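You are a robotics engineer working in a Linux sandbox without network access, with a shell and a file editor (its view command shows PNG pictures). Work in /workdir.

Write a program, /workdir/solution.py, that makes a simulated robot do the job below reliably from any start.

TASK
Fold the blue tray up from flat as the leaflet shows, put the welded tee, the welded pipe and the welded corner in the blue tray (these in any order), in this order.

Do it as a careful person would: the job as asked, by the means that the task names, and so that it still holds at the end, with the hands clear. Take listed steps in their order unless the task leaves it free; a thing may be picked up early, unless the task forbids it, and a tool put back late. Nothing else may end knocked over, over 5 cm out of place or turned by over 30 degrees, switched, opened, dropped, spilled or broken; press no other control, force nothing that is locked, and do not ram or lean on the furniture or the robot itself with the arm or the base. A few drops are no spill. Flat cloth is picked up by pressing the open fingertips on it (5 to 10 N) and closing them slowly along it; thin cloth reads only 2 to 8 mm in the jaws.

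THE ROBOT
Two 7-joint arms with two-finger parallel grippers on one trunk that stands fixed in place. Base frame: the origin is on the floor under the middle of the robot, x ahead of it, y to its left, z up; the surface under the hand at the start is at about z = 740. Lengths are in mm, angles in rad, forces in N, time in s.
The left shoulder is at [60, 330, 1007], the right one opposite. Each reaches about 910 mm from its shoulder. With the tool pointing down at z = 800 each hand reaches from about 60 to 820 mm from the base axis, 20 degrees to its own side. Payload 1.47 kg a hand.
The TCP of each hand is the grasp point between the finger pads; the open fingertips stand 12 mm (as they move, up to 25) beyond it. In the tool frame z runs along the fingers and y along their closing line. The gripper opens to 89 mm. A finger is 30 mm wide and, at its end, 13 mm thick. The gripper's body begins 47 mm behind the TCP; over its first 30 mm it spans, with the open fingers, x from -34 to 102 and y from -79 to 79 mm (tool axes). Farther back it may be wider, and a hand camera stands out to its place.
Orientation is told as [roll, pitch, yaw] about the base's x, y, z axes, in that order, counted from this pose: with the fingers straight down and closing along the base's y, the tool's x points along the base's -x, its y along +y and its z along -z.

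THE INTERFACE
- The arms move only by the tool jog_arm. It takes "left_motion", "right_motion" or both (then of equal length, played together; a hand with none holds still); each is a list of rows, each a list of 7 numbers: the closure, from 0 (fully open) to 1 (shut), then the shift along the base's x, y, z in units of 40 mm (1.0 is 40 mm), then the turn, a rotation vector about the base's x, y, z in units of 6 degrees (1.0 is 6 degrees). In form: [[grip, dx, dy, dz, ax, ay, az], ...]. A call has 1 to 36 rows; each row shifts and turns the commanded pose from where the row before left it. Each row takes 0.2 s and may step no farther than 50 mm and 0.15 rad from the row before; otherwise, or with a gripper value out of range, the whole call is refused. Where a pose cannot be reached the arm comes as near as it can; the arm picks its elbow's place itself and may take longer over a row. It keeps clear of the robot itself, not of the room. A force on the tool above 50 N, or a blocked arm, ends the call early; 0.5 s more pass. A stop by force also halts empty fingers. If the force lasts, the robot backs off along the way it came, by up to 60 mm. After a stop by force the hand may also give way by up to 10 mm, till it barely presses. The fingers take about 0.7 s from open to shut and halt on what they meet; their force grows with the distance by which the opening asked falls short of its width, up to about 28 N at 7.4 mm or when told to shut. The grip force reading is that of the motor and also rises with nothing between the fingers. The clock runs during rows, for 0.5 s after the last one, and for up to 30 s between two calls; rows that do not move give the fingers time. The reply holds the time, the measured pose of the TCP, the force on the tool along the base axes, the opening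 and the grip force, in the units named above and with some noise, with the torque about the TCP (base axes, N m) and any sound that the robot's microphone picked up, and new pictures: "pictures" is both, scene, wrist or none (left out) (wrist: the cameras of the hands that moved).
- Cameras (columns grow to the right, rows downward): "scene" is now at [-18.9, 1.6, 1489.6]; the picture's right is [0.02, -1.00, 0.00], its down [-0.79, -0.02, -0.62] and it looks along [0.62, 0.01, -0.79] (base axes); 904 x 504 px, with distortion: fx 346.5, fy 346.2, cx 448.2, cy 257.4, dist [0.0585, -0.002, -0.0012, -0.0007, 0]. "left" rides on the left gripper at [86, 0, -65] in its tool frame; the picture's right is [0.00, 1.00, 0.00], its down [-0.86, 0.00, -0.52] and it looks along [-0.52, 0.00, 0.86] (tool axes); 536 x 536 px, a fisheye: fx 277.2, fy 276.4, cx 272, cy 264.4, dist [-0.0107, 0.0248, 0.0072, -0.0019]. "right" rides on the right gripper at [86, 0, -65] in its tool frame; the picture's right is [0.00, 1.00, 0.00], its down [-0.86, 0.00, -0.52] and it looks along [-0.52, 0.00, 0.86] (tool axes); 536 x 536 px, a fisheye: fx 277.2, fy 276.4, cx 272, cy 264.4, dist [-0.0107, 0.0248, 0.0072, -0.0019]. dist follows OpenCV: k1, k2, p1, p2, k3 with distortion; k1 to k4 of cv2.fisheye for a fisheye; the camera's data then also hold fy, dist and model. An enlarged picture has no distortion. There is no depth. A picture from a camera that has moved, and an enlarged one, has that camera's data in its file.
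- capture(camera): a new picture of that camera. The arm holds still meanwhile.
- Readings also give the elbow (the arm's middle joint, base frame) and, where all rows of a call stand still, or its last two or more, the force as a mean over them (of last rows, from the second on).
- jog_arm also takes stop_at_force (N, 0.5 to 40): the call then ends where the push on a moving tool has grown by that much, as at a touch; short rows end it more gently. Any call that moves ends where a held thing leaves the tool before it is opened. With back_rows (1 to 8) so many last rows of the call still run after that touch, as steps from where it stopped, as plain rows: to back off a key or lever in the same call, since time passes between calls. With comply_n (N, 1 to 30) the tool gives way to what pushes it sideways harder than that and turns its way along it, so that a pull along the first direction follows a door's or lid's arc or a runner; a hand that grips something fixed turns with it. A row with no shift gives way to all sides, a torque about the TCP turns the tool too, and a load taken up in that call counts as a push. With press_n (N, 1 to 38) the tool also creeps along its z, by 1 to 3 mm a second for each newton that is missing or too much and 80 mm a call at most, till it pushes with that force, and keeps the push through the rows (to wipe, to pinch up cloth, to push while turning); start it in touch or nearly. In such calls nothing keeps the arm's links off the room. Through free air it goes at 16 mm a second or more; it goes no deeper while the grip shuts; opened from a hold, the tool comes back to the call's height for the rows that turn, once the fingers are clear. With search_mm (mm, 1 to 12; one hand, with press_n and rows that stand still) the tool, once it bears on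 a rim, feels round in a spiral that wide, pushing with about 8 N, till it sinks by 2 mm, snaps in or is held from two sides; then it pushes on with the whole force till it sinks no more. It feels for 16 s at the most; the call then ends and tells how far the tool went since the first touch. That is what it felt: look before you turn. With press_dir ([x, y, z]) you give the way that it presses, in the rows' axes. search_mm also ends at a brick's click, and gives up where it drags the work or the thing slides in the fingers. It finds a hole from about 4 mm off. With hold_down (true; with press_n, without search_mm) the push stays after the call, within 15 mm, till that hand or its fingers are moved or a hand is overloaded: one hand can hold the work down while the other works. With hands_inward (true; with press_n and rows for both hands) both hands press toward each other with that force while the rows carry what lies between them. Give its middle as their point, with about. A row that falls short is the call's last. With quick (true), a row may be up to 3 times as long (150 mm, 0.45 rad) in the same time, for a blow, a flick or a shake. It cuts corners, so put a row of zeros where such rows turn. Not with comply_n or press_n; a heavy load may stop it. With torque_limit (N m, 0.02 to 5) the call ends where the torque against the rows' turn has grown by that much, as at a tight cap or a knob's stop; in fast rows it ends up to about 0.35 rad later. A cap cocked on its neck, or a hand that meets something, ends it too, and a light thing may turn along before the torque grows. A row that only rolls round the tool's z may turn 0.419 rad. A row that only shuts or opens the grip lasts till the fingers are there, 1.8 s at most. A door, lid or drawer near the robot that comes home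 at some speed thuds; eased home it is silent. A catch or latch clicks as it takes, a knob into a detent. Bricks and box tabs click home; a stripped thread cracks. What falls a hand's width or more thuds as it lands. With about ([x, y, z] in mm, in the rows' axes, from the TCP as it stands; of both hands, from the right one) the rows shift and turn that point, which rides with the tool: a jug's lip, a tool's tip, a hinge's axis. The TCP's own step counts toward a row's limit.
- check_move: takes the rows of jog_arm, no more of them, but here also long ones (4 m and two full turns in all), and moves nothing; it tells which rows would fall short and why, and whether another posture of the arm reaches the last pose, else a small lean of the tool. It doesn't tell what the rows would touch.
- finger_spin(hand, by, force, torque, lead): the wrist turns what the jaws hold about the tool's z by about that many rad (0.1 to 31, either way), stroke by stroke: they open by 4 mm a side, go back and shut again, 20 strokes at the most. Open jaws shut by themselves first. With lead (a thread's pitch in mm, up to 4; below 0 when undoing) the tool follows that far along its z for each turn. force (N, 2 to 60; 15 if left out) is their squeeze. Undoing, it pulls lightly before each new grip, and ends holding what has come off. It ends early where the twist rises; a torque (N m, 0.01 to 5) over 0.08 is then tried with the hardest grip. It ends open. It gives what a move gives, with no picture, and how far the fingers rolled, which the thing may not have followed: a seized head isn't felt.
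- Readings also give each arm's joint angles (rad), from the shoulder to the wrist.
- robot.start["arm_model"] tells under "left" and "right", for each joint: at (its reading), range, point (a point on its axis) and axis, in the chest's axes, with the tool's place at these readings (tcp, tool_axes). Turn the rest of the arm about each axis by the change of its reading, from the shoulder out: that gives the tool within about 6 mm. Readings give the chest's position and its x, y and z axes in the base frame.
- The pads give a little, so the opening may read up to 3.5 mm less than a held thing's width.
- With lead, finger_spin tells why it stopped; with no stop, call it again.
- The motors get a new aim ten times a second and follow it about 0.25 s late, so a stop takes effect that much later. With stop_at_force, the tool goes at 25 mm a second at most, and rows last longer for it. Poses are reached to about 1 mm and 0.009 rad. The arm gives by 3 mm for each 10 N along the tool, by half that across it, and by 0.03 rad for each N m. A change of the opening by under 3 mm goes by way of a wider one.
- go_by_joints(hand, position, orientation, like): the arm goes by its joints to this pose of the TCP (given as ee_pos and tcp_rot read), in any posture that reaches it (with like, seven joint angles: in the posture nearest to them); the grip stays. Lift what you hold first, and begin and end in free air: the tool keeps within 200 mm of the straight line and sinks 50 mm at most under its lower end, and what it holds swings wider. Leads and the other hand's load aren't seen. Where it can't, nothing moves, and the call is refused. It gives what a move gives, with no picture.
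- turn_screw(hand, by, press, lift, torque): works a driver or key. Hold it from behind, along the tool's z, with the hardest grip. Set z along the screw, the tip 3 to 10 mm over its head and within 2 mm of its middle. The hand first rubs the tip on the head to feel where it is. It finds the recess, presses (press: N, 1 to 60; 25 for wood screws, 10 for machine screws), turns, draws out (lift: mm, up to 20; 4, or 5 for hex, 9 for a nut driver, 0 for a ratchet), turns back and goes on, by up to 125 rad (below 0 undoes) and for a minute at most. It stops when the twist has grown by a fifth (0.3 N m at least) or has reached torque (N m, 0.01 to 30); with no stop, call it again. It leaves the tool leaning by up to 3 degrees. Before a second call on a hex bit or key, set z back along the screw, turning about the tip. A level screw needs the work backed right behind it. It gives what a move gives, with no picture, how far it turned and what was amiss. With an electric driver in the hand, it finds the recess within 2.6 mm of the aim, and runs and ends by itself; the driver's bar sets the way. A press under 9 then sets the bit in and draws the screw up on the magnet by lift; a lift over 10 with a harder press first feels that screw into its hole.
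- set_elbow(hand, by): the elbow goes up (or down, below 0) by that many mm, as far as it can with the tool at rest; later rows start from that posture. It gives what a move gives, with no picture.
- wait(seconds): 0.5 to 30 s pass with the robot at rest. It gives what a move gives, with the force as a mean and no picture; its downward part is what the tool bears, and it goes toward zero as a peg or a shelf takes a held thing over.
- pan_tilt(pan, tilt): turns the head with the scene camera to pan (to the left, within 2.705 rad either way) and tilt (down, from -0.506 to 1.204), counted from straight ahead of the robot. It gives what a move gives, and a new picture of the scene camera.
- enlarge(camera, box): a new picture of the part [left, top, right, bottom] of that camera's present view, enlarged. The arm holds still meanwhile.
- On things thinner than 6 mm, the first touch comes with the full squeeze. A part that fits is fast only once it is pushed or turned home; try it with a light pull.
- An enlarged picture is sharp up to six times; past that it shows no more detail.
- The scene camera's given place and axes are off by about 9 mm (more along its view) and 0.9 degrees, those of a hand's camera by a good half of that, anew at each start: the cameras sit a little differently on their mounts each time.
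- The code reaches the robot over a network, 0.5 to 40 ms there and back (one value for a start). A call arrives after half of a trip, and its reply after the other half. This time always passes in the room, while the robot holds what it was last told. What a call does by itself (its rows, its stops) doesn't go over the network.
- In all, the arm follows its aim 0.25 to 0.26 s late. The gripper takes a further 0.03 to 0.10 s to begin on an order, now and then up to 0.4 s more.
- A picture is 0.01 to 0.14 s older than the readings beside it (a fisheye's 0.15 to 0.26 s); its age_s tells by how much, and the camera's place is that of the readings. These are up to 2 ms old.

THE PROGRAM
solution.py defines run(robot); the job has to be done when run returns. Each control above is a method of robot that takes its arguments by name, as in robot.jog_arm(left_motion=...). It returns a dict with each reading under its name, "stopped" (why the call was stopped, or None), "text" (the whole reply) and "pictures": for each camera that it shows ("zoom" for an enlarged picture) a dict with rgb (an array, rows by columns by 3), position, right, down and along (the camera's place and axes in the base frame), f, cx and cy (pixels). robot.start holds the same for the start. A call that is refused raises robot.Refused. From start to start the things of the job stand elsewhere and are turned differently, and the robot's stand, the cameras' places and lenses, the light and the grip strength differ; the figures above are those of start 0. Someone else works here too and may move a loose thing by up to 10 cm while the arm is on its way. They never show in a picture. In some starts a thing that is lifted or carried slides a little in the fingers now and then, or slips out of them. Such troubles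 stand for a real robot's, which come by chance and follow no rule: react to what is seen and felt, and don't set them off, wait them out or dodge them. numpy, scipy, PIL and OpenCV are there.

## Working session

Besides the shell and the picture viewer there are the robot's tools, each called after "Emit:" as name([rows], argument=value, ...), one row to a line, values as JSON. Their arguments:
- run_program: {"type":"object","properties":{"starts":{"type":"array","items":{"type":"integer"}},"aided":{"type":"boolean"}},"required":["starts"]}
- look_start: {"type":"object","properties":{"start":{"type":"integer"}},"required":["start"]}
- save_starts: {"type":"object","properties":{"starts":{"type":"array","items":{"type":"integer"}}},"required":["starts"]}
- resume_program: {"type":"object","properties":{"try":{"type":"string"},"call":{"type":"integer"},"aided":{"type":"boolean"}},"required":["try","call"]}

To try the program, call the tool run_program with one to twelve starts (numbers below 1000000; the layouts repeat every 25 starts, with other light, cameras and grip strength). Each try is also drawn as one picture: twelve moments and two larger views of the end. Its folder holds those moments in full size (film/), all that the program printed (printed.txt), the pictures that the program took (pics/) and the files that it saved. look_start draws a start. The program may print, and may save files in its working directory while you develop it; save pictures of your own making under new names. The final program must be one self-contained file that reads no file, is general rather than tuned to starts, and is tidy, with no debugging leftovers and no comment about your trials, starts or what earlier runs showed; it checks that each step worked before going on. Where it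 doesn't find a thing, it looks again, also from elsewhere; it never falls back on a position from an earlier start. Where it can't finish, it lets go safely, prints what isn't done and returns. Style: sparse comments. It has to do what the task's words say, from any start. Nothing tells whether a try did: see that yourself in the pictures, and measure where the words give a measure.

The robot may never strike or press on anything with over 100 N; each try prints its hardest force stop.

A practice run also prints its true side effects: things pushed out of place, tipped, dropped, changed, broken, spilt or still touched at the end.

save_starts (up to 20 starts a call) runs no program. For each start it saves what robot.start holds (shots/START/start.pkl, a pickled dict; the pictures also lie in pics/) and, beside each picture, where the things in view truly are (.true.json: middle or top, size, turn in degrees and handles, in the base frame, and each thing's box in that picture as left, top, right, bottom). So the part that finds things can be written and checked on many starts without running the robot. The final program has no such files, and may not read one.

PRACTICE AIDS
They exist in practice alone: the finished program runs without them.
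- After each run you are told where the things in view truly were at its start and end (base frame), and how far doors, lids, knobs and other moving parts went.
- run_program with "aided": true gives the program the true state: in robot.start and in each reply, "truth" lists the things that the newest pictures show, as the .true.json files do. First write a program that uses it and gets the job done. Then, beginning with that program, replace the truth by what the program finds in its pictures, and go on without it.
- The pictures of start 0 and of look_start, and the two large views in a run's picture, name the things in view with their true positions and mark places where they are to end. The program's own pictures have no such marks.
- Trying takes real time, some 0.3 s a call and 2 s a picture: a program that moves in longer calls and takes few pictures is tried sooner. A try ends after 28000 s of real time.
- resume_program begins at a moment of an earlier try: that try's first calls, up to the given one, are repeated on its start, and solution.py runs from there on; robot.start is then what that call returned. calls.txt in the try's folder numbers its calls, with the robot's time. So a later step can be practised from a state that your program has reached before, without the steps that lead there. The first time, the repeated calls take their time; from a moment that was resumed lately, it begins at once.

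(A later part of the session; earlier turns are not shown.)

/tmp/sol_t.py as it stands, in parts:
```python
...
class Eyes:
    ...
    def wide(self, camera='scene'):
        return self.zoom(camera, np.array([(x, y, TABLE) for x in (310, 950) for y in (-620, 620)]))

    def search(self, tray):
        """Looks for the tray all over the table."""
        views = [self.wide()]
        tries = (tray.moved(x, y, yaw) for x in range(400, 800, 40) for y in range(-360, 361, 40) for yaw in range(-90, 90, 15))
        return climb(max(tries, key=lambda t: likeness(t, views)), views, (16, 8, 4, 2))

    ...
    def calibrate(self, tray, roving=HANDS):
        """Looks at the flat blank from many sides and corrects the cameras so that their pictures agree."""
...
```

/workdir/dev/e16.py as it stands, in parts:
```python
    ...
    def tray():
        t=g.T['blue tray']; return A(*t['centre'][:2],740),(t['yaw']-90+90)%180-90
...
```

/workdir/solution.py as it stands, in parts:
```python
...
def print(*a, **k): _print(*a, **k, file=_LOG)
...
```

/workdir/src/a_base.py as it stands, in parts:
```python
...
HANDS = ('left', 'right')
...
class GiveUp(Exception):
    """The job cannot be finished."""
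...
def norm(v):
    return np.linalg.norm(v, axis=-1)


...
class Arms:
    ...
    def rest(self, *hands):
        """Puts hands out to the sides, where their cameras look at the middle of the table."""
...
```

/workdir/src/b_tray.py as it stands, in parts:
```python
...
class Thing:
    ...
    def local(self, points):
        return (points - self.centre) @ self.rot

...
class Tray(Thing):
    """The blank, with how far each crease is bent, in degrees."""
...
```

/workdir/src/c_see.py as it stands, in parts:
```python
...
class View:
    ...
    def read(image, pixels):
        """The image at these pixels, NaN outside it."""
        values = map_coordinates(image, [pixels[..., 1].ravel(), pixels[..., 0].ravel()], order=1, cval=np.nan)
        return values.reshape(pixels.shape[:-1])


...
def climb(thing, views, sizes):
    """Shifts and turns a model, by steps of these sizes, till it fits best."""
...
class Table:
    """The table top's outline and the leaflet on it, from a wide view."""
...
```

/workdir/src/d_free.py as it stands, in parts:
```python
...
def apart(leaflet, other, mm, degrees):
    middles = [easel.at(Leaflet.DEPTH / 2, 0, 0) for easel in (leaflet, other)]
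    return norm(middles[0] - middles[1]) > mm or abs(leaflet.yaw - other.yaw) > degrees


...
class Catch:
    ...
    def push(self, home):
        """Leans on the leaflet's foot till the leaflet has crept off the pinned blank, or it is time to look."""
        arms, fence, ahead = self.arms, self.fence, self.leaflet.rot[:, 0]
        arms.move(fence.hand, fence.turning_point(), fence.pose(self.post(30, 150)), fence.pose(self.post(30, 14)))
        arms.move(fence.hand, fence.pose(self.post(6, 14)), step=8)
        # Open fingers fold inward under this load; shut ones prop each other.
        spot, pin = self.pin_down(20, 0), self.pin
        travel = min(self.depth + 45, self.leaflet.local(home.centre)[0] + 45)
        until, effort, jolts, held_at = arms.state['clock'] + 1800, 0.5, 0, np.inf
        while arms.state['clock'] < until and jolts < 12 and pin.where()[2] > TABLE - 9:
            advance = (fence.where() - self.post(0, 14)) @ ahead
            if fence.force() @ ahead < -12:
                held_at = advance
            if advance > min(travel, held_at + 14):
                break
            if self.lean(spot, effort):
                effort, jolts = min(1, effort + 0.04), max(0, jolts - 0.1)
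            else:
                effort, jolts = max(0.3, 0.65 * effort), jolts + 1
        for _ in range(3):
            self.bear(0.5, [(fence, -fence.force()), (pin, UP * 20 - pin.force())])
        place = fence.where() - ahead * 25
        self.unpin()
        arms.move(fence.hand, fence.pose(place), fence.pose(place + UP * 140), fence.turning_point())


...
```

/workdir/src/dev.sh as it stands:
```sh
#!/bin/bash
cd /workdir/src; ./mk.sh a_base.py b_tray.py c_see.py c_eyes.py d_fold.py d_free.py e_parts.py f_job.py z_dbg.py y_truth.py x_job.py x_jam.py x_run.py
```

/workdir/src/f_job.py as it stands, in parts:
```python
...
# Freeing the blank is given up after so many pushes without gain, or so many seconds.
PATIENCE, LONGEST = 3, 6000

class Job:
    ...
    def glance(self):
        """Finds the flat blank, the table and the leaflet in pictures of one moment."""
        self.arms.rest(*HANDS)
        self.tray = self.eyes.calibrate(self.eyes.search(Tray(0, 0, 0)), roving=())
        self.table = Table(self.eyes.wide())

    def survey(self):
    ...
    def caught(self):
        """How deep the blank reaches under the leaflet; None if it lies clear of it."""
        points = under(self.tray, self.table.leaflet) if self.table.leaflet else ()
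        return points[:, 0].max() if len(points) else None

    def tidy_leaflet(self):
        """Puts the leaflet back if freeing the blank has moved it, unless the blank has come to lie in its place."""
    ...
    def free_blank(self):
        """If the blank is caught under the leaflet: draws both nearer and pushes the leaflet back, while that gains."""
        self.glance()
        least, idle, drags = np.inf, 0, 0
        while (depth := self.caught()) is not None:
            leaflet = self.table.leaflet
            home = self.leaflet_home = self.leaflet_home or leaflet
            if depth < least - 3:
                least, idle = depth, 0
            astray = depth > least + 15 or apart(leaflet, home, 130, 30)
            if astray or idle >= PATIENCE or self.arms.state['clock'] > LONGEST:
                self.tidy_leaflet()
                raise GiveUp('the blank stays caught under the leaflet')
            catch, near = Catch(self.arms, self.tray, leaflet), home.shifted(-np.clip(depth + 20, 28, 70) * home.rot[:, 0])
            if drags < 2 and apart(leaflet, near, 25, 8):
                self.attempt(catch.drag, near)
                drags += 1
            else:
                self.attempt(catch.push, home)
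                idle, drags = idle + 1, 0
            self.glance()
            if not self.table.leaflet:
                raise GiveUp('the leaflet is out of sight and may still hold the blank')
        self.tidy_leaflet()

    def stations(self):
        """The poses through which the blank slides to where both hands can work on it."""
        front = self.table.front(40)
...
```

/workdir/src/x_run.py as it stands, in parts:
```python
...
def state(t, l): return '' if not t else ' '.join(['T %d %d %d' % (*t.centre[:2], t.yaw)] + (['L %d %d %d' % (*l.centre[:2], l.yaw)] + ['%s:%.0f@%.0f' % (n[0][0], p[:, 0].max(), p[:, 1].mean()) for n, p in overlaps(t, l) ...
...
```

```bash
cd /workdir/src; cp d_free.py ../dev/d_free_099.py; cp f_job.py ../dev/f_job_099.py; python3 - <<'EOF'
def sub(f, a, b):
    s = open(f).read(); assert s.count(a) == 1, (f, a, s.count(a)); open(f, 'w').write(s.replace(a, b))
sub('d_free.py', """        travel = min(self.depth + 45, self.leaflet.local(home.centre)[0] + 45)
        until, effort, jolts, held_at = arms.state['clock'] + 1800, 0.5, 0, np.inf
""", """        travel = self.leaflet.local(home.centre)[0] + 55
        until, effort, jolts, held_at = arms.state['clock'] + 240, 0.5, 0, self.depth + 15
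""")
sub('d_free.py', "held_at + 14)", "held_at + 32)")
sub('f_job.py', "PATIENCE, LONGEST = 3, 6000", "PATIENCE, LONGEST = 3, 1000")
sub('f_job.py', '''        """Finds the flat blank, the table and the leaflet in pictures of one moment."""
        self.arms.rest(*HANDS)
        self.tray = self.eyes.calibrate(self.eyes.search(Tray(0, 0, 0)), roving=())
        self.table = Table(self.eyes.wide())
''', '''        """Finds the flat blank, the table and the leaflet; looks again if the blank has moved meanwhile."""
        self.arms.rest(*HANDS)
        for _ in range(4):
            self.tray = self.eyes.calibrate(self.eyes.search(Tray(0, 0, 0)), roving=())
            view = self.eyes.wide()
            self.table = Table(view)
            if norm(climb(self.tray, [view], (16, 8, 4)).centre - self.tray.centre) < 25:
                return
''')
sub('f_job.py', '''            astray = depth > least + 15 or apart(leaflet, home, 130, 30)
            if astray or idle >= PATIENCE or self.arms.state['clock'] > LONGEST:
                self.tidy_leaflet()
                raise GiveUp('the blank stays caught under the leaflet')
''', '''            astray = depth > least + 15 or apart(leaflet, home, 240, 40)
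            if astray or idle >= PATIENCE or self.arms.state['clock'] > LONGEST:
                break
''')
sub('f_job.py', '''may still hold the blank')
        self.tidy_leaflet()
''', '''may still hold the blank')
        self.tidy_leaflet()
        if self.caught() is not None:
            raise GiveUp('the blank stays caught under the leaflet')
''')
EOF
cat b_tray.py c_see.py
```

```text
# The blank, in its own axes: x across the tray, y along it. Sides (x) and ends (y) are told by their sign.
HALF_WIDTH, HALF_LENGTH, CARD = 66.5, 108.0, 3.0
WALL, OUTER, STRIP, INNER = 63.0, 63.5, 7.0, 60.5
EAR_HINGE = 105.0
WALL_EDGE = HALF_WIDTH + WALL
FLAP_EDGE = HALF_LENGTH + OUTER + STRIP + INNER
SIGNS = (1, -1)
CREASES = ([('wall', s) for s in SIGNS] + [('ear', s, e) for s in SIGNS for e in SIGNS]
           + [(name, e) for name in ('outer', 'strip', 'inner') for e in SIGNS])


class Thing:
    """Something that lies on the table at x and y, turned by yaw degrees."""

    def __init__(self, x, y, yaw):
        self.centre, self.yaw, self.rot = vec(x, y, TABLE), yaw, rz(yaw)

    def at(self, x, y, z):
        return self.centre + self.rot @ vec(x, y, z)

    def local(self, points):
        return (points - self.centre) @ self.rot

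    def moved(self, x, y, yaw):
        other = copy.copy(self)
        Thing.__init__(other, x, y, yaw)
        return other

    def pose(self):
        return vec(*self.centre[:2], self.yaw)

    def shifted(self, shift):
        return self.moved(*(self.pose() + shift))


class Tray(Thing):
    """The blank, with how far each crease is bent, in degrees."""
    colour, radius = 'blue', 150

    def __init__(self, x, y, yaw, bend=None):
        super().__init__(x, y, yaw)
        self.bend = bend or dict.fromkeys(CREASES, 0.0)

    def flap(self, end):
        """The slope of the inner wall: 0 when flat, 270 when it hangs down inside."""
        return sum(self.bend[name, end] for name in ('outer', 'strip', 'inner'))

    def hidden(self):
        """The creases that are rolled into an end wall; only then does it stay upright."""
        return [c for c in CREASES if c[0] in ('ear', 'strip', 'inner') and self.bend['outer', c[-1]] > 80]

    def bent(self, bend):
        return Tray(*self.centre[:2], self.yaw, {**self.bend, **bend})

    def panels(self):
        """Each panel's origin and its axes: along its crease, away from it, and out of its inner face."""
        x, y, z = self.rot.T

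        def hinged(origin, along, out, normal, angle):
            c, s = cos(angle), sin(angle)
            return origin, np.array([along, out * c + normal * s, normal * c - out * s])

        middle = self.centre + z * CARD / 2
        frames = {('floor',): (middle, self.rot.T)}
        for s in SIGNS:
            origin, axes = frames['wall', s] = hinged(middle + s * HALF_WIDTH * x, y, s * x, z, self.bend['wall', s])
            for e in SIGNS:
                frames['ear', s, e] = hinged(origin + e * EAR_HINGE * y, axes[1], e * y, axes[2], self.bend['ear', s, e])
            origin, axes = middle, np.array([x, s * y, z])
            for name, length in (('outer', HALF_LENGTH), ('strip', OUTER), ('inner', STRIP)):
                origin, axes = frames[name, s] = hinged(origin + length * axes[1], *axes, self.bend[name, s])
        return frames

    def solids(self):
        return [origin + OUTLINES[name[0]] @ axes[:2] for name, (origin, axes) in self.panels().items()]

    def covers(self, point):
        """Whether a point lies well within the flat blank."""
        x, y = np.abs(self.local(point)[:2])
        return (x < WALL_EDGE - 12 and y < 155) or (x < 52 and y < FLAP_EDGE - 12)

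    def points(self):
        return np.vstack([origin + RIMS[name[0]][:, :2] @ axes[:2] for name, (origin, axes) in self.panels().items()])


def rim(corners, spacing=6):
    """Points along a polygon's sides, each with the way that its side runs."""
    corners = np.array(corners, float)
    points = []
    for start, stop in zip(corners, np.roll(corners, -1, axis=0)):
        count = int(norm(stop - start) / spacing)
        points += [[*(start + (stop - start) * (i + 0.5) / count), *(stop - start) / norm(stop - start)]
                   for i in range(count)]
    return np.array(points)


def rectangle(x0, y0, x1, y1):
    return [(x0, y0), (x1, y0), (x1, y1), (x0, y1)]


OUTLINES = {'floor': rectangle(-HALF_WIDTH, -HALF_LENGTH, HALF_WIDTH, HALF_LENGTH),
            'wall': rectangle(-106.3, -1.5, 106.3, WALL),
            'ear': [(3.8, -1.5), (60.9, -1.5), (58.3, 37.5), (45, 62.2), (7.1, 62.2), (3.8, 58.1)],
            'outer': rectangle(-67.3, -1.5, 67.3, OUTER + 1.3),
            'strip': rectangle(-63.3, -1.5, 63.3, STRIP + 1.5),
            'inner': [(-63.3, 0), (63.3, 0), (60, INNER), (-60, INNER)]}
RIMS = {name: rim(corners) for name, corners in OUTLINES.items()}
RIMS['floor'] = np.vstack([rim(rectangle(35.5 * s - 14, 101.5 * e - 2.4, 35.5 * s + 14, 101.5 * e + 2.4)[::-1])
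                           for s in SIGNS for e in SIGNS])


# Each part is a prism: its length, the convex pieces of its profile, and the rolls in which it can lie (None: on end).
PRISMS = {'tee': (56, [rectangle(-20, -18, 20, -12), rectangle(-3, -12, 3, 18)], (0, 119.5, None)),
          'pipe': (40, [[(16.2 * cos(a), 16.2 * sin(a)) for a in range(0, 360, 20)]], (None, 0)),
          'corner': (36, [rectangle(-20, -20, 20, -14), rectangle(-20, -14, -14, 20)], (None, 0, 225))}
LEAVES = {'tee': [(0, 6, 0, 6)], 'corner': [(9, -17, 90, 6), (-17, 9, 0, 6)],
          'pipe': [(0, 0, yaw, 32) for yaw in range(0, 180, 30)]}


class Part(Thing):
    colour, radius = 'steel', 25

    def __init__(self, name, roll, x, y, yaw):
        super().__init__(x, y, yaw)
        self.name, self.roll = name, roll
        self.length, profile, rolls = PRISMS[name]
        self.usual = roll == rolls[0]
        lie = np.eye(3) if roll is None else rx(90) @ rz(roll)
        pieces = [np.array([(*corner, z) for corner in piece for z in (-self.length / 2, self.length / 2)]) @ lie.T
                  for piece in profile]
        low, high = np.vstack(pieces).min(axis=0), np.vstack(pieces).max(axis=0)
        self.pieces = [piece - ((low[0] + high[0]) / 2, 0, low[2]) for piece in pieces]
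        self.height = high[2] - low[2]

    def solids(self):
        return [self.centre + piece @ self.rot.T for piece in self.pieces]

    def points(self):
        shares = np.linspace(0, 1, 5)[:, None, None, None]
        return np.vstack([(shares * s + (1 - shares) * s[:, None]).reshape(-1, 3) for s in self.solids()])

    def grasps(self):
        """Where the fingertips may close on it: the point between them, the heading of their line, the width."""
        if self.roll is None:
            return [(self.at(x, y, self.height - 25), self.yaw + yaw, width) for x, y, yaw, width in LEAVES[self.name]]
        by_ends = self.at(0, 0, 4), self.yaw + 90, self.length
        if self.name == 'corner' and self.roll == 0:
            by_ends = self.at(-8, 0, 4), *by_ends[1:]
        if self.name == 'corner':
            return [by_ends]
        if self.name == 'pipe':
            return [(self.at(0, 0, 5), self.yaw, 32), by_ends]
        return [(self.at(0, 0, 13), self.yaw, 6), by_ends] if self.usual else [by_ends]


class Leaflet(Thing):
    """An easel, told by the middle of its foot. Its board leans back along its x."""
    HALF, DEPTH, SLOPE, LEAN = 210, 193, 297, 27

    def points(self):
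        return np.array([self.at(up * sin(self.LEAN), y, up * cos(self.LEAN))
                         for up in np.linspace(0, self.SLOPE, 20) for y in np.linspace(-self.HALF, self.HALF, 29)])

    def solids(self):
        base = [self.at(self.DEPTH, s * self.HALF, 0) for s in SIGNS]
        return [np.vstack([self.points()[[0, 28, -29, -1]], base])]


CAMERAS = ('scene', *HANDS)


def camera_axes(picture):
    return np.array([picture[key] for key in ('right', 'down', 'along')])


class View:
    """An undistorted picture of the place round a point, corrected by its camera's error: a turn and a shift."""

    def __init__(self, camera, picture, error, point, grain):
        self.camera, self.picture, self.grain = camera, picture, grain
        self.correct(error)
        self.pixel = (point - self.place) @ self.axes[2] / picture['f']
        self.shrink = self.pixel / grain
        rgb = cv2.GaussianBlur(picture['rgb'].astype(np.float32), (0, 0), 0.8)
        self.light = rgb.sum(axis=2) + 30
        self.tint = rgb[..., 2] - rgb[..., 0]
        self.blue = self.tint / self.light
        hue = self.tint / (self.light - 20)
        grey = (hue - min(np.percentile(hue, 15), -0.12) - 0.058) / 0.04
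        self.bright = self.light / np.percentile(self.light[hue <= np.percentile(hue, 30)], 70)
        self.classes = {'blue': (self.blue - 0.1) / 0.05,
                        'wood': np.minimum(-grey, (self.bright - 0.66) / 0.1),
                        'paper': np.minimum(grey, (self.bright - 0.8) / 0.1),
                        'steel': np.minimum(np.minimum(grey, (0.15 - hue) / 0.03), (0.95 - self.bright) / 0.1)}
        self.areas = {name: cv2.resize(np.clip(self.classes[name], -1, 1), None, None, self.shrink, self.shrink,
                                       cv2.INTER_AREA) for name in ('blue', 'steel')}

    def correct(self, error):
        self.axes = turn(np.radians(error[:3])) @ camera_axes(self.picture)
        self.place = self.picture['position'] + error[3:] @ self.axes

    def project(self, points):
        local = (points - self.place) @ self.axes.T
        centre = self.picture['cx'], self.picture['cy']
        return local[..., :2] / np.maximum(local[..., 2:], 1) * self.picture['f'] + centre

    def ground(self, pixel, height):
        """The point that a pixel shows, at that height over the table."""
        ray = vec(*(vec(*pixel) - (self.picture['cx'], self.picture['cy'])), self.picture['f']) @ self.axes
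        return self.place + ray * (TABLE + height - self.place[2]) / ray[2]

    def silhouette(self, solids):
        mask = np.zeros(self.areas['blue'].shape, np.uint8)
        for solid in solids:
            corners = np.int32(np.clip((self.project(solid) + 0.5) * self.shrink - 0.5, -3000, 3000) * 16)
            cv2.fillConvexPoly(mask, cv2.convexHull(corners), 1, shift=4)
        return mask

    @staticmethod
    def read(image, pixels):
        """The image at these pixels, NaN outside it."""
        values = map_coordinates(image, [pixels[..., 1].ravel(), pixels[..., 0].ravel()], order=1, cval=np.nan)
        return values.reshape(pixels.shape[:-1])


def rim_points(view, frames, names):
    """The rims of the faces that the panels turn to a camera: points, and the ways that their sides run and face."""
    points, runs, outs = [], [], []
    for name in names:
        (origin, axes), samples = frames[name], RIMS[name[0]]
        face = np.sign((view.place - origin) @ axes[2]) * CARD / 2
        points.append(origin + samples[:, :2] @ axes[:2] + face * axes[2])
        runs.append(samples[:, 2:] @ axes[:2])
        outs.append(samples[:, 2:] @ [-axes[1], axes[0]])
    return np.vstack(points), np.vstack(runs), np.vstack(outs)


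def visible_rims(view, frames, names):
    """The rim points' pixels, their outward normals in the picture, and which of them no other panel hides."""
    points, runs, outs = rim_points(view, frames, names)
    pixels = view.project(points)
    normals = (view.project(points + runs) - pixels)[:, ::-1] * (1, -1)
    normals /= norm(normals)[:, None] + 1e-9
    across = np.sum(normals * (view.project(points + outs) - pixels), axis=1) * view.pixel
    seen = np.abs(across) > 0.15
    for name, (origin, axes) in frames.items():
        eye, local = axes @ (view.place - origin), (points - origin) @ axes.T
        share = local[:, 2] / (local[:, 2] - eye[2] + 1e-9)
        hit = local[:, :2] + share[:, None] * (eye[:2] - local[:, :2])
        outline = np.array(OUTLINES[name[0]])
        seen &= ~((share > 0) & (share < 1) & np.all((hit > outline.min(0)) & (hit < outline.max(0)), axis=1))
    return pixels, normals * np.sign(across)[:, None], seen


def match_edges(tray, view, reach):
    """For the visible rim points, where the blue ends within so many mm: indices, pixels and normals."""
    frames = tray.panels()
    pixels, normals, seen = visible_rims(view, frames, frames)
    span = int(reach / view.pixel) + 2
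    steps = np.arange(-span, span + 1.0)
    probes = pixels[:, None] + steps[:, None] * normals[:, None]
    blue, tint = np.clip(view.read(view.blue, probes), -0.05, 0.3), view.read(view.tint, probes)
    drop, slope = np.nan_to_num(blue[:, :-2] - blue[:, 2:]), np.nan_to_num(tint[:, :-2] - tint[:, 2:])
    best = np.argmax((drop * np.abs(slope))[:, 1:-1] * (1 - 0.5 * np.abs(steps[2:-2]) / span), axis=1) + 1
    before, peak, after = (slope[np.arange(len(drop)), best + i] for i in (-1, 0, 1))
    offset = steps[best + 1] + np.clip(0.5 * (before - after) / np.minimum(before - 2 * peak + after, -1e-6), -1, 1)
    found = np.flatnonzero(seen & (drop.max(axis=1) > 0.05) & (peak > 0))
    return found, (pixels + offset[:, None] * normals)[found], normals[found]


def fit_tray(tray, views, errors=None, reaches=(6, 3, 1.5)):
    """Draws the model's rims onto the pictures' edges. Given the mounts' errors, it corrects those too."""
    cameras = list(errors or ())

    def apply(values):
        for view in views if errors else ():
            view.correct(values[3 + len(CREASES):].reshape(-1, 6)[cameras.index(view.camera)])
        return tray.shifted(values[:3]).bent(dict(zip(CREASES, values[3:])))

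    def misfit(values):
        frames = apply(values).panels()
        gaps = [np.sum((view.project(rim_points(view, frames, frames)[0][found]) - pixels) * normals, axis=1) * view.pixel
                for view, (found, pixels, normals) in zip(views, matches)]
        return np.r_[np.arcsinh(np.hstack(gaps) / (0.25 * reach)), (values - prior) / spread]

    prior = np.r_[0, 0, 0, [tray.bend[c] for c in CREASES], np.zeros(6 * len(cameras))]
    bends = [0.01 if c in tray.hidden() else 3 if c[0] == 'strip' else 8 for c in CREASES]
    spread = np.r_[50, 50, 20, bends, [0.6, 0.6, 0.6, 4, 4, 4] * len(cameras)]
    values = np.r_[prior[:3 + len(CREASES)], np.ravel([errors[c] for c in cameras])]
    for reach in reaches:
        matches = [match_edges(apply(values), view, reach) for view in views]
        values = least_squares(misfit, values, x_scale=spread, max_nfev=5).x
    for camera, error in zip(cameras, values[3 + len(CREASES):].reshape(-1, 6)):
        errors[camera] = error
    return apply(values)


def likeness(thing, views):
    """The area of the thing's own colour that its model covers, less the other area that it covers."""
    solids = thing.solids()
    return sum(cv2.sumElems(v.areas[thing.colour] * v.silhouette(solids))[0] * v.grain ** 2 for v in views)


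def coverage(thing, views):
    """The share of the model's picture that has the thing's colour."""
    return np.mean(np.hstack([v.areas[thing.colour][v.silhouette(thing.solids()) > 0] > 0 for v in views] + [False]))


def climb(thing, views, sizes):
    """Shifts and turns a model, by steps of these sizes, till it fits best."""
    best, steps = likeness(thing, views), np.diag([1, 1, 57 / thing.radius])
    for size in sizes:
        before = None
        while best != before:
            before = best
            for step in size * np.vstack([steps, -steps]):
                other = thing.shifted(step)
                score = likeness(other, views)
                if score > best:
                    thing, best = other, score
    return thing


def edge_evidence(tray, views, ear):
    """How many of an ear's free rim points lie on an edge of any kind, less a share of those that don't."""
    frames, evidence = tray.panels(), 0
    for view in views:
        pixels, normals, seen = visible_rims(view, frames, [ear])
        seen &= RIMS['ear'][:, 1] > 8
        probes = pixels[seen, None] + np.linspace(-3, 3, 5)[:, None] / view.pixel * normals[seen, None]
        layers = np.clip(view.read(view.blue, probes) / 0.2, 0, 1), np.log(view.read(view.light, probes))
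        evidence += np.nansum(np.minimum(np.abs(np.diff(layers)).sum(axis=(0, 2)) / 0.6, 1) - 0.4)
    return evidence


def best_bend(tray, options, score, margin):
    """The tray bent in the way that scores best; a change has to show clearly."""
    return max([tray] + [tray.bent(bend) for bend in options], key=lambda t: score(t) + margin * (t is tray))


def read_tray(tray, views):
    """Tries the panels at all their angles, one after the other, and then fits the whole."""
    def flap(end, outer, rest):
        strip = max(0, 0.5 * (rest - 25))
        return {('outer', end): outer, ('strip', end): strip, ('inner', end): rest - strip}

    for sign in SIGNS * 2:
        tray = climb(tray, views, (16, 8, 4, 2))
        tray = best_bend(tray, [{('wall', sign): a} for a in range(0, 112, 3)], lambda t: likeness(t, views), 300)
        flaps = [flap(sign, a, b) for a in range(0, 91, 6) for b in range(0, min(2 * a + 70, 181), 10)]
        tray = best_bend(tray, flaps, lambda t: likeness(t, views), 300)
    tray = fit_tray(tray.bent(dict.fromkeys(tray.hidden(), 90)), views, reaches=(6, 3))
    for ear in [c for c in CREASES if c[0] == 'ear' and tray.bend['wall', c[1]] > 45 and c not in tray.hidden()]:
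        tray = best_bend(tray, [{ear: a} for a in range(0, 126, 3)], lambda t: edge_evidence(t, views, ear), 6)
    return fit_tray(tray, views, reaches=(3, 1.5))


def read_part(names, point, views):
    """Which of the parts lies near a point, and how."""
    def merit(part):
        return likeness(part, views) * (1 if part.usual else 0.93)

    tries = []
    for name in names:
        for roll in PRISMS[name][2]:
            start = climb(Part(name, roll, *point[:2], 0), views, (8,))
            turned = [climb(start.shifted((0, 0, yaw)), views, (4,)) for yaw in range(0, 360, 45)]
            tries += [climb(part, views, (2, 1)) for part in sorted(turned, key=merit)[-2:]]
    return climb(max(tries, key=merit), views, (1, 0.5))


def read_contents(tray, view, expected):
    """The parts that a view from above shows in the tray, trying first those that were put there."""
    area = view.areas['steel']
    area[view.silhouette([np.array([tray.at(s * 62, e * 99, z) for s in SIGNS for e in SIGNS for z in (0, 30)])]) == 0] = -1
    found, expected = [], list(expected)
    while names := [name for name in PRISMS if all(name != part.name for part in found)]:
        if expected:
            part = climb(expected.pop(), [view], (8, 4, 2, 1))
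            if coverage(part, [view]) < 0.33:
                continue
        else:
            row, column = np.unravel_index(np.argmax(cv2.blur(area, (25, 25))), area.shape)
            part = read_part(names, view.ground(vec(column, row) / view.shrink, 20), [view])
            if coverage(part, [view]) < 0.4:
                break
        found.append(part)
        area[view.silhouette(part.solids()) > 0] = -0.3
    return found


def patches(mask, share):
    """Those patches of a mask that have at least a share of the largest one's area."""
    _, labels, stats, _ = cv2.connectedComponentsWithStats(cv2.morphologyEx(np.uint8(mask), cv2.MORPH_OPEN, np.ones((5, 5))))
    areas = np.r_[0, stats[1:, cv2.CC_STAT_AREA]]
    return (areas >= max(1, share * areas.max()))[labels]


class Table:
    """The table top's outline and the leaflet on it, from a wide view."""

    def __init__(self, view):
        grid = np.stack(np.meshgrid(np.arange(240, 1000, 2.0), np.arange(-700, 700, 2.0), TABLE), axis=-1)[:, :, 0]
        pixels = view.project(grid)
        self.outline = cv2.convexHull(np.float32(grid[patches(view.read(view.classes['wood'], pixels) > 0, 0.2)][:, :2]))
        on_top = cv2.fillConvexPoly(np.zeros(grid.shape[:2], np.uint8), np.int32((self.outline - grid[0, 0, :2]) / 2), 1)
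        paper = grid[patches((view.read(view.classes['paper'], pixels) > 0) & (on_top > 0), 1)]
        self.leaflet = None
        if len(paper) > 2000:
            def foot(yaw):
                local = paper @ rz(yaw)
                return local[local[:, 0] < np.percentile(local[:, 0], 0.1) + 8]

            yaw = max(np.arange(-45, 45, 0.5), key=lambda a: len(foot(a)))
            leaflet = Leaflet(*(rz(yaw) @ foot(yaw).min(axis=0))[:2], yaw)
            eye, rays, normal = leaflet.local(view.place), (paper - view.place) @ leaflet.rot, ry(leaflet.LEAN)[:, 0]
            board = eye - rays * (eye @ normal / (rays @ normal))[:, None]
            sides = np.percentile(board[board[:, 2] < 40, 1], (0.5, 99.5))
            self.leaflet = leaflet.moved(*leaflet.at(0, sides.mean(), 0)[:2], yaw)

    def margin(self, point):
        """How far inside the table's edge a point lies."""
        return cv2.pointPolygonTest(self.outline, (float(point[0]), float(point[1])), True)

    def front(self, y):
        return next(x for x in range(240, 1000) if self.margin((x, y)) > 0)

    def blobs(self, view, known):
        """The places on the table where a view shows steel that no known thing accounts for, the largest first."""
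        size = np.ones([int(7 / view.grain) | 1] * 2)
        hidden = cv2.dilate(view.silhouette([solid for thing in known for solid in thing.solids()]), size)
        mask = cv2.morphologyEx(np.uint8((view.areas['steel'] > 0) & (hidden == 0)), cv2.MORPH_OPEN, size)
        _, _, stats, middles = cv2.connectedComponentsWithStats(mask)
        areas = stats[:, cv2.CC_STAT_AREA] * view.grain ** 2
        places = [view.ground(middles[i] / view.shrink, 18) for i in np.argsort(-areas) if i and 100 < areas[i] < 12000]
        return [place for place in places if self.margin(place) > 5]
```

```bash
cd /workdir/src; cat d_fold.py e_parts.py
```

```text
class Pair:
    """Both hands, shut, facing each other across the blank. The left one stands toward the yaw."""

    def __init__(self, arms, centre, yaw, mirrored):
        self.arms, self.mirrored = arms, mirrored
        self.floor = dict.fromkeys(HANDS, 0.0)
        self.bias = {h: np.zeros(2) for h in HANDS}
        self.put(centre, yaw)

    def put(self, centre, yaw):
        self.centre = centre
        self.out = {h: rz(yaw) @ vec(SIDE[h], 0, 0) for h in HANDS}
        self.axes = {'left': rz(yaw) @ DOWN, 'right': rz(yaw - 180 * self.mirrored) @ DOWN}

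    def corner(self, hand):
        return vec(-15 * np.sign(self.axes[hand][:, 0] @ self.out[hand]), 0, 24.5)

    def pose(self, hand, x, z, push=0, lift=0, lean=1, roll=0):
        """The fingertips' inner edge x out from the centre and z up, bearing the forces push and lift."""
        out = self.out[hand]
        rot = turn(-out * np.radians(roll)) @ turn(np.cross(UP, out) * np.radians(lean)) @ self.axes[hand]
        place = self.centre + out * x + UP * (z + self.floor[hand]) - rot @ self.corner(hand)
        return place - self.arms.give(hand, out * push + UP * lift), rot, 1

    def move(self, *way, **how):
        self.arms.both({h: [self.pose(h, *w) for w in way] for h in HANDS}, **how)

    def where(self, hand):
        place, rot = self.arms.pose(hand)
        offset = place + rot @ self.corner(hand) - self.centre
        return offset @ self.out[hand], offset[2] - self.floor[hand]

    def squeeze(self):
        return np.mean([self.arms.force(h) @ self.out[h] for h in HANDS])

    def land(self, x):
        """Sets the fingertips on the table; one beyond its edge stays a little below it."""
        for hand in HANDS:
            self.arms.move(hand, self.pose(hand, x, 130))
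        self.move((x, 25))
        self.arms.settle(*HANDS)
        self.move((x, 8), step=20)
        depth = dict.fromkeys(HANDS, -0.5)
        for _ in range(3):
            self.arms.both({h: [self.pose(h, x, depth[h], lift=3)] * 4 for h in HANDS}, step=2)
            free = [h for h in HANDS if self.arms.force(h)[2] < 2]
            if not free:
                break
            for hand in free:
                depth[hand] -= 2
        for hand in HANDS:
            self.floor[hand] += 0 if hand in free else self.where(hand)[1]

    def track(self, x, z, push, lift=0):
        """Moves both hands, then corrects their aims toward the squeeze and the height that were asked."""
        self.arms.both({h: [self.pose(h, x + self.bias[h][0], z + self.bias[h][1], push, lift)] * 3 for h in HANDS},
                       step=4)
        off_middle = (self.where('left')[0] - self.where('right')[0]) / 2
        for hand in HANDS:
            self.bias[hand][0] += np.clip(0.42 * (self.squeeze() - push) - 0.7 * off_middle * SIDE[hand], -3, 3)
            if z > 0:
                self.bias[hand][1] += np.clip(0.7 * (z - self.where(hand)[1]), -2, 2)


def carry(arms, tray, stations):
    """Slides the flat blank through (x, y, yaw) stations, squeezed between two opposite edges."""
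    across = abs(tray.yaw) > 35
    edge, push = (WALL_EDGE, 15) if across else (FLAP_EDGE, 9)
    first = (tray.yaw + (0 if across else 90)) % 180
    offset = vec(0, 40 * across, 0)
    pair = Pair(arms, tray.centre + rz(first) @ offset, first, True)
    pair.land(edge + 14)
    pair.move((edge + 2, 0, 0, 1.5), step=4)
    for _ in range(3):
        pair.track(edge, 0, push, 2)
    for x, y, yaw in stations:
        if pair.squeeze() < push / 4:
            break
        now = first + yaw - tray.yaw
        pair.put(vec(x, y, TABLE) + rz(now) @ offset, now)
        arms.both({h: [pair.pose(h, edge + pair.bias[h][0], 0, push, 2)] for h in HANDS}, step=6, swing=0.04)
        pair.track(edge, 0, push, 2)
    pair.move((edge + 10, 2), step=5)
    pair.move((edge + 10, 130))


def prise(pair, hinge, first_push, stages):
    """Squeezes two opposite edges and lifts them by friction till their creases yield."""
    edge = hinge + WALL
    pair.land(edge + 12)
    pair.move((edge + 2, 0, 0, 5), step=4)
    pair.track(edge, 0, 4, 5)
    pair.track(edge, 0, first_push, 2)
    pair.track(edge, 7, first_push)
    for angle, push, lift in stages:
        pair.track(hinge + WALL * cos(angle), WALL * sin(angle) - angle / 15, push, lift)
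    x, z = hinge + WALL * cos(angle), WALL * sin(angle)
    pair.move((x - 1, z - 4), (edge + 8, z - 6), (edge + 14, z), step=6)
    pair.move((edge + 14, 130))


def prise_walls(arms, tray, attempt):
    more = 4 * attempt
    prise(Pair(arms, tray.centre, tray.yaw, False), HALF_WIDTH, 12,
          ((7, 25 + more, 0), (14, 25 + more, 1), (22, 23 + more, 4), (31, 18 + more, 5)))


def prise_flaps(arms, tray, attempt):
    more = 2 * attempt
    prise(Pair(arms, tray.centre, tray.yaw + 90, True), FLAP_EDGE - WALL, 9,
          ((7, 14 + more, 0), (14, 14 + more, 1), (24, 13 + more, 2), (35, 13 + more, 5), (47, 12 + more, 8)))


def raise_wall(arms, tray, hand):
    """Pushes a prised long wall far over, against its springing back; the other hand is a fence behind the tray."""
    pair = Pair(arms, tray.centre, tray.yaw, False)
    fence, opposite = OTHER[hand], tray.bend['wall', -SIDE[hand]]

    def at_edge(angle, push, drop):
        x = HALF_WIDTH + WALL * cos(angle) + 1.5 * sin(angle) - 0.65 * push
        return pair.pose(hand, x, WALL * sin(angle) - drop, push, 2, 1, np.clip((angle - 22) / 3, 0, 12))

    def on_face(angle, radius, push, lean, lift=0):
        return pair.pose(hand, 68 + radius * cos(angle) - 0.65 * push, 1.5 + radius * sin(angle), push, lift, lean, 12)

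    if opposite > 70:
        x, z, lean, roll = HALF_WIDTH + 2.5, 2, 90 - min(opposite, 82), 12
    else:
        x, z, lean, roll = HALF_WIDTH + WALL * cos(opposite), max(1, WALL * sin(opposite) - 12), 1, 0
    arms.move(fence, pair.pose(fence, x + 20, 130, 0, 0, lean, roll))
    arms.move(hand, pair.pose(hand, WALL_EDGE + 12, 130))
    arms.both({fence: [pair.pose(fence, x + 20, 20, 0, 0, lean, roll)], hand: [pair.pose(hand, WALL_EDGE + 12, 20)]})
    arms.settle(*HANDS)
    arms.both({fence: [pair.pose(fence, x + 12, z, 0, 0, lean, roll), pair.pose(fence, x, z, 0, 0, lean, roll)],
               hand: [pair.pose(hand, WALL_EDGE + 10, 2), at_edge(11, 0, 10)]}, step=6)
    arms.move(hand, *[at_edge(*stage) for stage in ((14, 9, 11), (22, 13, 12), (32, 11, 13), (44, 8, 14), (56, 6, 15),
                                                   (68, 5, 16), (80, 4, 16), (90, 4, 16))], step=4)
    arms.move(hand, *[on_face(a, 47, 4 * sin(a), 0.3 * (a - 90), -5 * cos(a)) for a in np.linspace(97, 140, 6)],
              *STILL * 2, step=4, swing=0.06)
    arms.call('wait', seconds=30)
    arms.move(hand, *[on_face(a, 50, 0, 10) for a in (120, 105, 90)], pair.pose(hand, 100, 45, 0, 0, 10, 12), step=8)
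    arms.move(fence, pair.pose(fence, x + 25, z + 8, 0, 0, lean, roll), step=10)
    arms.both({h: [(arms.aim[h][0] + UP * 130, None, None)] for h in HANDS})


def press_down(arms, hand, waypoint, force):
    """Comes down onto a waypoint and leans on it."""
    place, rot, grip = waypoint
    arms.move(hand, (place + UP * 130, rot, grip), (place + UP * 12, None, None))
    arms.settle(hand)
    arms.move(hand, (place, rot, grip), (place - arms.give(hand, UP * force), None, None), *STILL * 3, step=4)
    if arms.force(hand)[2] < force / 4:
        raise Trouble('nothing under the fingers')


def lift_off(arms, hand):
    arms.move(hand, (arms.pose(hand)[0] + UP * 3, None, None), step=4)
    arms.move(hand, (arms.aim[hand][0] + UP * 130, None, None))


def fold_ears(arms, tray, hand, sides):
    """Sweeps the ears of one end far inward while the other hand holds the floor."""
    end, rot = SIDE[hand], tray.rot @ rx(-12 * SIDE[hand]) @ DOWN

    def behind(side, angle, gap=0, lift=0):
        reach = 15 * abs(cos(angle)) + 8 * abs(sin(angle)) + 1.5 + gap
        x, y = HALF_WIDTH - 45 * sin(angle) + reach * cos(angle), EAR_HINGE + 45 * cos(angle) + reach * sin(angle)
        z = 25 + 55 * sin(min(angle, 90)) * cos(min(tray.bend['wall', side], 80))
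        return tip_at(tray.at(side * x, end * y, z + lift), rot, 1)

    arms.move(hand, tip_at(tray.at(0, end * 170, 130), rot, 1))
    if tray.bend['outer', -end] > 80:
        hold_end(arms, tray, OTHER[hand])
    else:
        press_down(arms, OTHER[hand], tip_at(tray.at(0, -end * 90, CARD), tray.rot @ DOWN, 0.2), 16)
    arms.settle(hand)
    for side in sides:
        arms.move(hand, behind(side, 0, 24, 80), behind(side, 0, 24))
        arms.move(hand, *[behind(side, a) for a in (*range(0, 91, 15), *np.linspace(102, 162, 6))], step=8)
        arms.call('wait', seconds=10)
        arms.move(hand, *[behind(side, a) for a in (140, 120, 100, 80, 60)], behind(side, 55, 5), step=10)
        arms.move(hand, behind(side, 55, 5, 80))
    let_go(arms, OTHER[hand])


def pin_floor(arms, tray, hand):
    end = SIDE[hand]
    rot = tray.rot @ rx(-24 * end) @ DOWN
    press_down(arms, hand, (tray.at(0, 30 * end, CARD) - rot @ vec(0, 8 * end, 24.5), rot, 1), 20)


def tuck_walls(arms, tray, hand, sides):
    """Pushes long walls that sag outward a little past upright."""
    end = SIDE[hand]
    rot = tray.rot @ rx(-10 * end) @ DOWN

    def beside(side, angle, z=48):
        return tip_at(tray.at(side * (83 + 60 * cos(angle)), 70 * end, z), rot, 1)

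    pin_floor(arms, tray, OTHER[hand])
    for side in sides:
        arms.move(hand, beside(side, 50, 110), beside(side, 50))
        arms.move(hand, beside(side, 93), *STILL, step=6)
        arms.move(hand, beside(side, 75), step=2)
        arms.move(hand, beside(side, 60), beside(side, 60, 110))
    lift_off(arms, OTHER[hand])


def brace_ears(arms, tray, hand):
    """Bears down on both ears of one end, which holds the tray still and its long walls upright."""
    end = SIDE[hand]
    rot = tray.rot @ rx(-8 * end) @ rz(90 * end) @ DOWN

    def astride(z, share, force=0):
        width = OPENING - share * max(0, sag[1] + sag[-1])
        place, _, grip = tip_at(tray.at((1 - share) * (sag[1] - sag[-1]) / 2, 106 * end, z), rot, closure(width))
        return place - arms.give(hand, UP * force), rot, grip

    sag = {s: WALL * sin(88 - tray.bend['wall', s]) for s in SIGNS}
    arms.move(hand, astride(140, 0), astride(80, 0))
    arms.settle(hand)
    arms.move(hand, astride(66, 0, 6), *STILL * 3, step=4)
    arms.move(hand, astride(65, 0.5, 11), *STILL * 2, astride(64, 1, 16), *STILL * 3, step=4)
    if arms.force(hand)[2] < 4:
        raise Trouble('no ears under the fingers')


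def hold_end(arms, tray, hand):
    """Takes a finished end wall between the fingers and bears down on it."""
    end = SIDE[hand]
    place, rot = tray.at(0, 104.7 * end, 50), tray.rot @ DOWN
    arms.move(hand, (place + UP * 100, rot, closure(36)), (place + UP * 45, None, None))
    arms.settle(hand)
    arms.move(hand, (place, rot, None), (None, None, 1), *STILL * 4, step=15)
    if not 5 < arms.width(hand) < 14:
        raise Trouble('no end wall between the fingers')
    arms.move(hand, (place - arms.give(hand, UP * 10), None, None), *STILL, step=4)


def let_go(arms, hand):
    if arms.width(hand) < 36:
        arms.move(hand, (None, None, closure(36)), *STILL * 3)
    lift_off(arms, hand)


def at_end(arms, tray, hand, u, z, width, lean, twist=35, push=0, lift=0):
    """The waypoint with the inner finger's corner u beyond the end's crease and z up."""
    end = SIDE[hand]
    rot = tray.rot @ rx(-end * lean) @ ry(-twist) @ DOWN
    place, _, grip = tip_at(tray.at(-2, end * (HALF_LENGTH + u), z), rot, closure(width), -end)
    return place - rot @ vec(15, 0, 0) - arms.give(hand, tray.rot @ vec(0, end * push, lift)), rot, grip


def pinch(arms, tray, hand, z, width):
    return at_end(arms, tray, hand, -3.3 - width / 2, z, width, 0)


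def roll_end(arms, tray, hand):
    """One finger stands the outer wall up, the other rolls the inner wall over the ears. True if it ends pinched."""
    pose = partial(at_end, arms, tray, hand)

    def ray(angle):
        return vec(cos(angle), sin(angle))

    def on_inner(outer, inner, along):
        strip = outer + 0.29 * (inner - outer)
        return vec(0, 1.5) + OUTER * ray(outer) + STRIP * ray(strip) + along * ray(inner) + 1.5 * ray(inner - 90)

    def shove(outer, inner, lean, width, twist=0, push=2):
        u, z = on_inner(outer, inner, INNER) - 13 * ray(max(inner, 90 - lean)) + 10 * ray(-lean)
        return pose(u, max(z, 1 + (width + 8) * sin(lean)), width, lean, twist, push)

    def span(inner, along, lean, lift, slack=0):
        u, z = on_inner(89, inner, along)
        return pose(u, z, (2.5 - u) / cos(lean) + slack, lean, lift=lift)

    arms.move(hand, pose(155, 140, 10, 0, 0), pose(155, 20, 10, 0, 0))
    arms.settle(hand)
    arms.move(hand, pose(153, 1, 10, 0, 0), shove(0, 12, 0, 10), shove(0, 20, 0, 10, 0, 5), shove(0, 30, 0, 10, 0, 5),
              shove(0, 42, 0, 10, 0, 4), shove(0, 55, 5, 10), shove(0, 66, 15, 10), shove(2, 70, 32, 10), step=6, swing=0.08)
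    arms.move(hand, shove(10, 78, 32, 25, 6), shove(20, 90, 30, 45, 12), shove(35, 106, 28, 62, 20),
              shove(50, 122, 28, 62, 28), shove(65, 139, 28, 62, 35), shove(78, 152, 30, 62, 35, 1),
              span(165, 38, 30, 1, 10), *STILL * 2, step=6, swing=0.08)
    for stage in ((180, 36, 30, 2, 2), (192, 33, 27, 3), (205, 30, 22, 3), (220, 26, 15, 2), (235, 22, 8, 1),
                  (250, 19, 3, 0), (260, 17, 0, 0)):
        arms.move(hand, span(*stage), *STILL * 2, step=3, swing=0.04)
        if norm(arms.force(hand)) > 25:
            return False
    arms.move(hand, pinch(arms, tray, hand, 52, 7), *STILL * 3, step=2)
    return True


def pinch_end(arms, tray, hand):
    """Takes an end wall that is rolled but not locked between the fingers."""
    arms.move(hand, pinch(arms, tray, hand, 150, 30), pinch(arms, tray, hand, 80, 30))
    arms.settle(hand)
    arms.move(hand, pinch(arms, tray, hand, 52, 30), step=8)
    arms.move(hand, pinch(arms, tray, hand, 52, 7), *STILL * 3, step=2)
    return True


def press_home(arms, tray, hand):
    """With the end wall lightly between the fingers: slides down it till the palm presses the tabs in."""
    clicks = arms.clicks
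    for z in (44, 34, 24):
        arms.move(hand, pinch(arms, tray, hand, z, 7), *STILL * 2, step=2)
    for width in (7, 9, 5):
        arms.move(hand, pinch(arms, tray, hand, 20, width), *STILL * 3, step=2)
        for z in np.arange(15, -18, -2.5):
            arms.move(hand, pinch(arms, tray, hand, z, width), *STILL * 2, step=2)
            if arms.force(hand)[2] > (30 if arms.clicks >= clicks + 2 else 36):
                break
        if arms.clicks > clicks:
            return


def leave_end(arms, hand):
    arms.move(hand, (None, None, min(0.8, arms.grip[hand])), *STILL * 3)
    arms.move(hand, (arms.aim[hand][0] + UP * 20, None, None), (None, None, min(0.5, arms.grip[hand])), *STILL * 3, step=10)
    arms.move(hand, (arms.aim[hand][0] + UP * 120, None, None))


class Grasp:
    """A way to hold a part: the point between the fingertips, the hand's yaw, and its lean about the closing line."""

    def __init__(self, part, point, yaw, lean, width):
        self.part, self.yaw, self.lean, self.width = part, yaw, lean, width
        self.point = point + UP * 15 * abs(sin(lean))

    def pose(self, gap, lift=0, part=None):
        """The waypoint with the fingers a gap wider than the part, which may lie elsewhere."""
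        part = part or self.part
        rot = rz(self.yaw + part.yaw - self.part.yaw) @ ry(self.lean) @ DOWN
        place = tip_at(part.at(*self.part.local(self.point)) + UP * lift, rot, closure(self.width))[0]
        return place, rot, 1 if gap is None else closure(self.width + gap)


def cloud(things):
    return np.vstack([thing.points() for thing in things])


def hover(arms, hand, place, height, things):
    """Brings a hand's camera over a place, or as near to that as it safely can."""
    way = (place - shoulder(hand)) * (1, 1, 0)
    rot = rz(heading(way) + 20 * SIDE[hand]) @ DOWN
    poses = [(shoulder(hand) + way / norm(way) * reach + UP * height, rot, 0)
             for reach in np.arange(min(norm(way), 620), 0, -20)]
    pose = next(pose for pose in poses if clearance(pose, cloud(things)) > 15)
    arms.move(hand, (pose[0] + UP * 50, rot, 0), pose, *STILL * 2)


def plan_grasp(arms, hand, part, things):
    """The most upright grasp that the arm reaches and that leaves room round the hand."""
    points, options = cloud(things), []
    for point, line, width in part.grasps():
        yaw = wrist_yaw(hand, point, line)
        outward = cos(yaw - heading(point - shoulder(hand)))
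        for lean in (0, 15, 30, 40):
            grasp = Grasp(part, point, yaw, -lean * np.sign(outward), width)
            room = min(clearance(grasp.pose(24, lift), points) for lift in (0, 25, 50, 90))
            options.append((lean + 0.15 * width - 5 * abs(outward) + 6 * max(0, 12 - room), grasp))
    for _, grasp in sorted(options, key=lambda option: option[0]):
        if arms.reaches(hand, grasp.pose(24, 90), grasp.pose(24)):
            return grasp
    raise Trouble(f'the {part.name} is out of reach')


def pick(arms, hand, grasp):
    arms.move(hand, grasp.pose(24, 90), grasp.pose(24, 45))
    arms.settle(hand)
    arms.move(hand, grasp.pose(24, 40))
    if arms.feel(hand, grasp.pose(24)[0], 6) > 6:
        raise Trouble(f'the fingers met something over the {grasp.part.name}')
    arms.move(hand, (None, None, closure(grasp.width + 6)), (None, None, 1), *STILL * 3)
    if not grasp.width - 4.5 < arms.width(hand) < grasp.width + 8:
        raise Trouble(f'no {grasp.part.name} between the fingers')


def bring(arms, hand, grasp, goal, floor):
    """Lifts the held part over everything and sets it down gently as the goal shows it."""
    halfway = goal.moved(*(grasp.part.centre[:2] + goal.centre[:2]) / 2, (grasp.part.yaw + goal.yaw) / 2)
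    ways = ([grasp.pose(None, 90)], [grasp.pose(None, 90, halfway), grasp.pose(None, 90, goal)],
            [grasp.pose(None, floor + 25, goal)])
    for way in ways:
        if not arms.move(hand, *way, step=20, swing=0.1, carrying=True) or arms.width(hand) < max(2, grasp.width - 8):
            raise Trouble(f'the {grasp.part.name} slipped out of the fingers')
    arms.feel(hand, grasp.pose(None, floor - 2, goal)[0], 3)
    arms.move(hand, (None, None, closure(grasp.width + 14)), *STILL * 2)
    arms.move(hand, (arms.aim[hand][0] + UP * 100, None, None), step=25)


def goal_in_tray(hand, grasp, tray, inside):
    """Where in the tray the held part goes: with most room for it and for the hand, the pipe nearest the middle."""
    def room(goal):
        gaps = [clearance(grasp.pose(14, CARD, goal), cloud([tray] + inside)),
                *((HALF_WIDTH - 2, HALF_LENGTH - 8) - np.abs(tray.local(goal.points())[:, :2]).max(axis=0)),
                *(norm(goal.points()[::4, None] - other.points()[::4]).min() for other in inside)]
        return min(*gaps, 10) - 0.05 * abs(abs(tray.local(goal.centre)[1]) - 56 * (goal.name != 'pipe'))

    goals = [grasp.part.moved(*tray.at(x, y, 0)[:2],
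                              grasp.part.yaw - grasp.yaw + wrist_yaw(hand, tray.at(x, y, 0), tray.yaw + line))
             for x in (0, -20, 20) for y in SIDE[hand] * vec(56, 28, 0, -28, -56) for line in (0, 90)]
    return max(goals, key=room)
```

```bash
cd /workdir; src/dev.sh; timeout 200 python3 dev/mock.py 095_start69 120 12 2>&1 | tail -14 | cut -c1-200; cd src; ./mk.sh a_base.py b_tray.py c_see.py c_eyes.py d_fold.py d_free.py e_parts.py f_job.py; cd ..; python3 -m pyflakes solution.py 2>&1 | head; python3 - <<'EOF'
import ast,re
s=open('/workdir/solution.py').read(); t=ast.parse(s)
names=[n.name for n in ast.walk(t) if isinstance(n,(ast.FunctionDef,ast.ClassDef))]
for n in t.body:
    if isinstance(n,ast.Assign): names+=[x.id for tg in n.targets for x in ast.walk(tg) if isinstance(x,ast.Name)]
    if isinstance(n,(ast.Import,ast.ImportFrom)): names+=[a.asname or a.name for a in n.names]
print('unused:',[n for n in set(names) if len(re.findall(r'\b'+n+r'\b',s))<2])
print(len(s.split('\n')),'lines; longest',max(map(len,s.split('\n'))))
print([l for l in s.split('\n') if '#' in l or 'open(' in l or 'print(' in l])
EOF
md5sum solution.py
```

```text
== 11 t=8 T 653 -19 1 L 783 -80 15 w:43@112 e:47@192 | true T 665 -17 2
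>> 12 drag
== 31 t=22 T 639 -21 3 L 770 -80 16 w:42@111 e:46@192 | true T 665 -17 2
>> 32 drag
== 51 t=35 T 662 -24 0 L 821 -89 19 w:27@149 e:34@196 | true T 665 -17 2
>> 52 push
== 84 t=60 T 649 -12 0 L 808 -81 18 w:27@150 e:34@193 | true T 665 -17 2
>> 85 drag
== 104 t=74 T 653 -19 1 L 783 -80 15 w:43@112 e:47@192 | true T 665 -17 2
>> 105 drag

python3.13: No module named pyflakes
unused: []
1601 lines; longest 132
['# The blank, in its own axes: x across the tray, y along it. Sides (x) and ends (y) are told by their sign.', '# Each part is a prism: its length, the convex pieces of its profile, and the rolls in which it can lie (None: on end).', '        # Open fingers fold inward under this load; shut ones prop each other.', '# Half sizes of the rectangles round the blank that have to be free of parts while it is slid and while it is folded.', '# Freeing the blank is given up after so many pushes without gain, or so many seconds.', "            print(f'{step.__name__}: {trouble}')", '        print(f\'Not done: {", ".join(left)} ({reason}).\')']
1dcb6c8446d9dbd8ce82b1bf3d147503  solution.py
```

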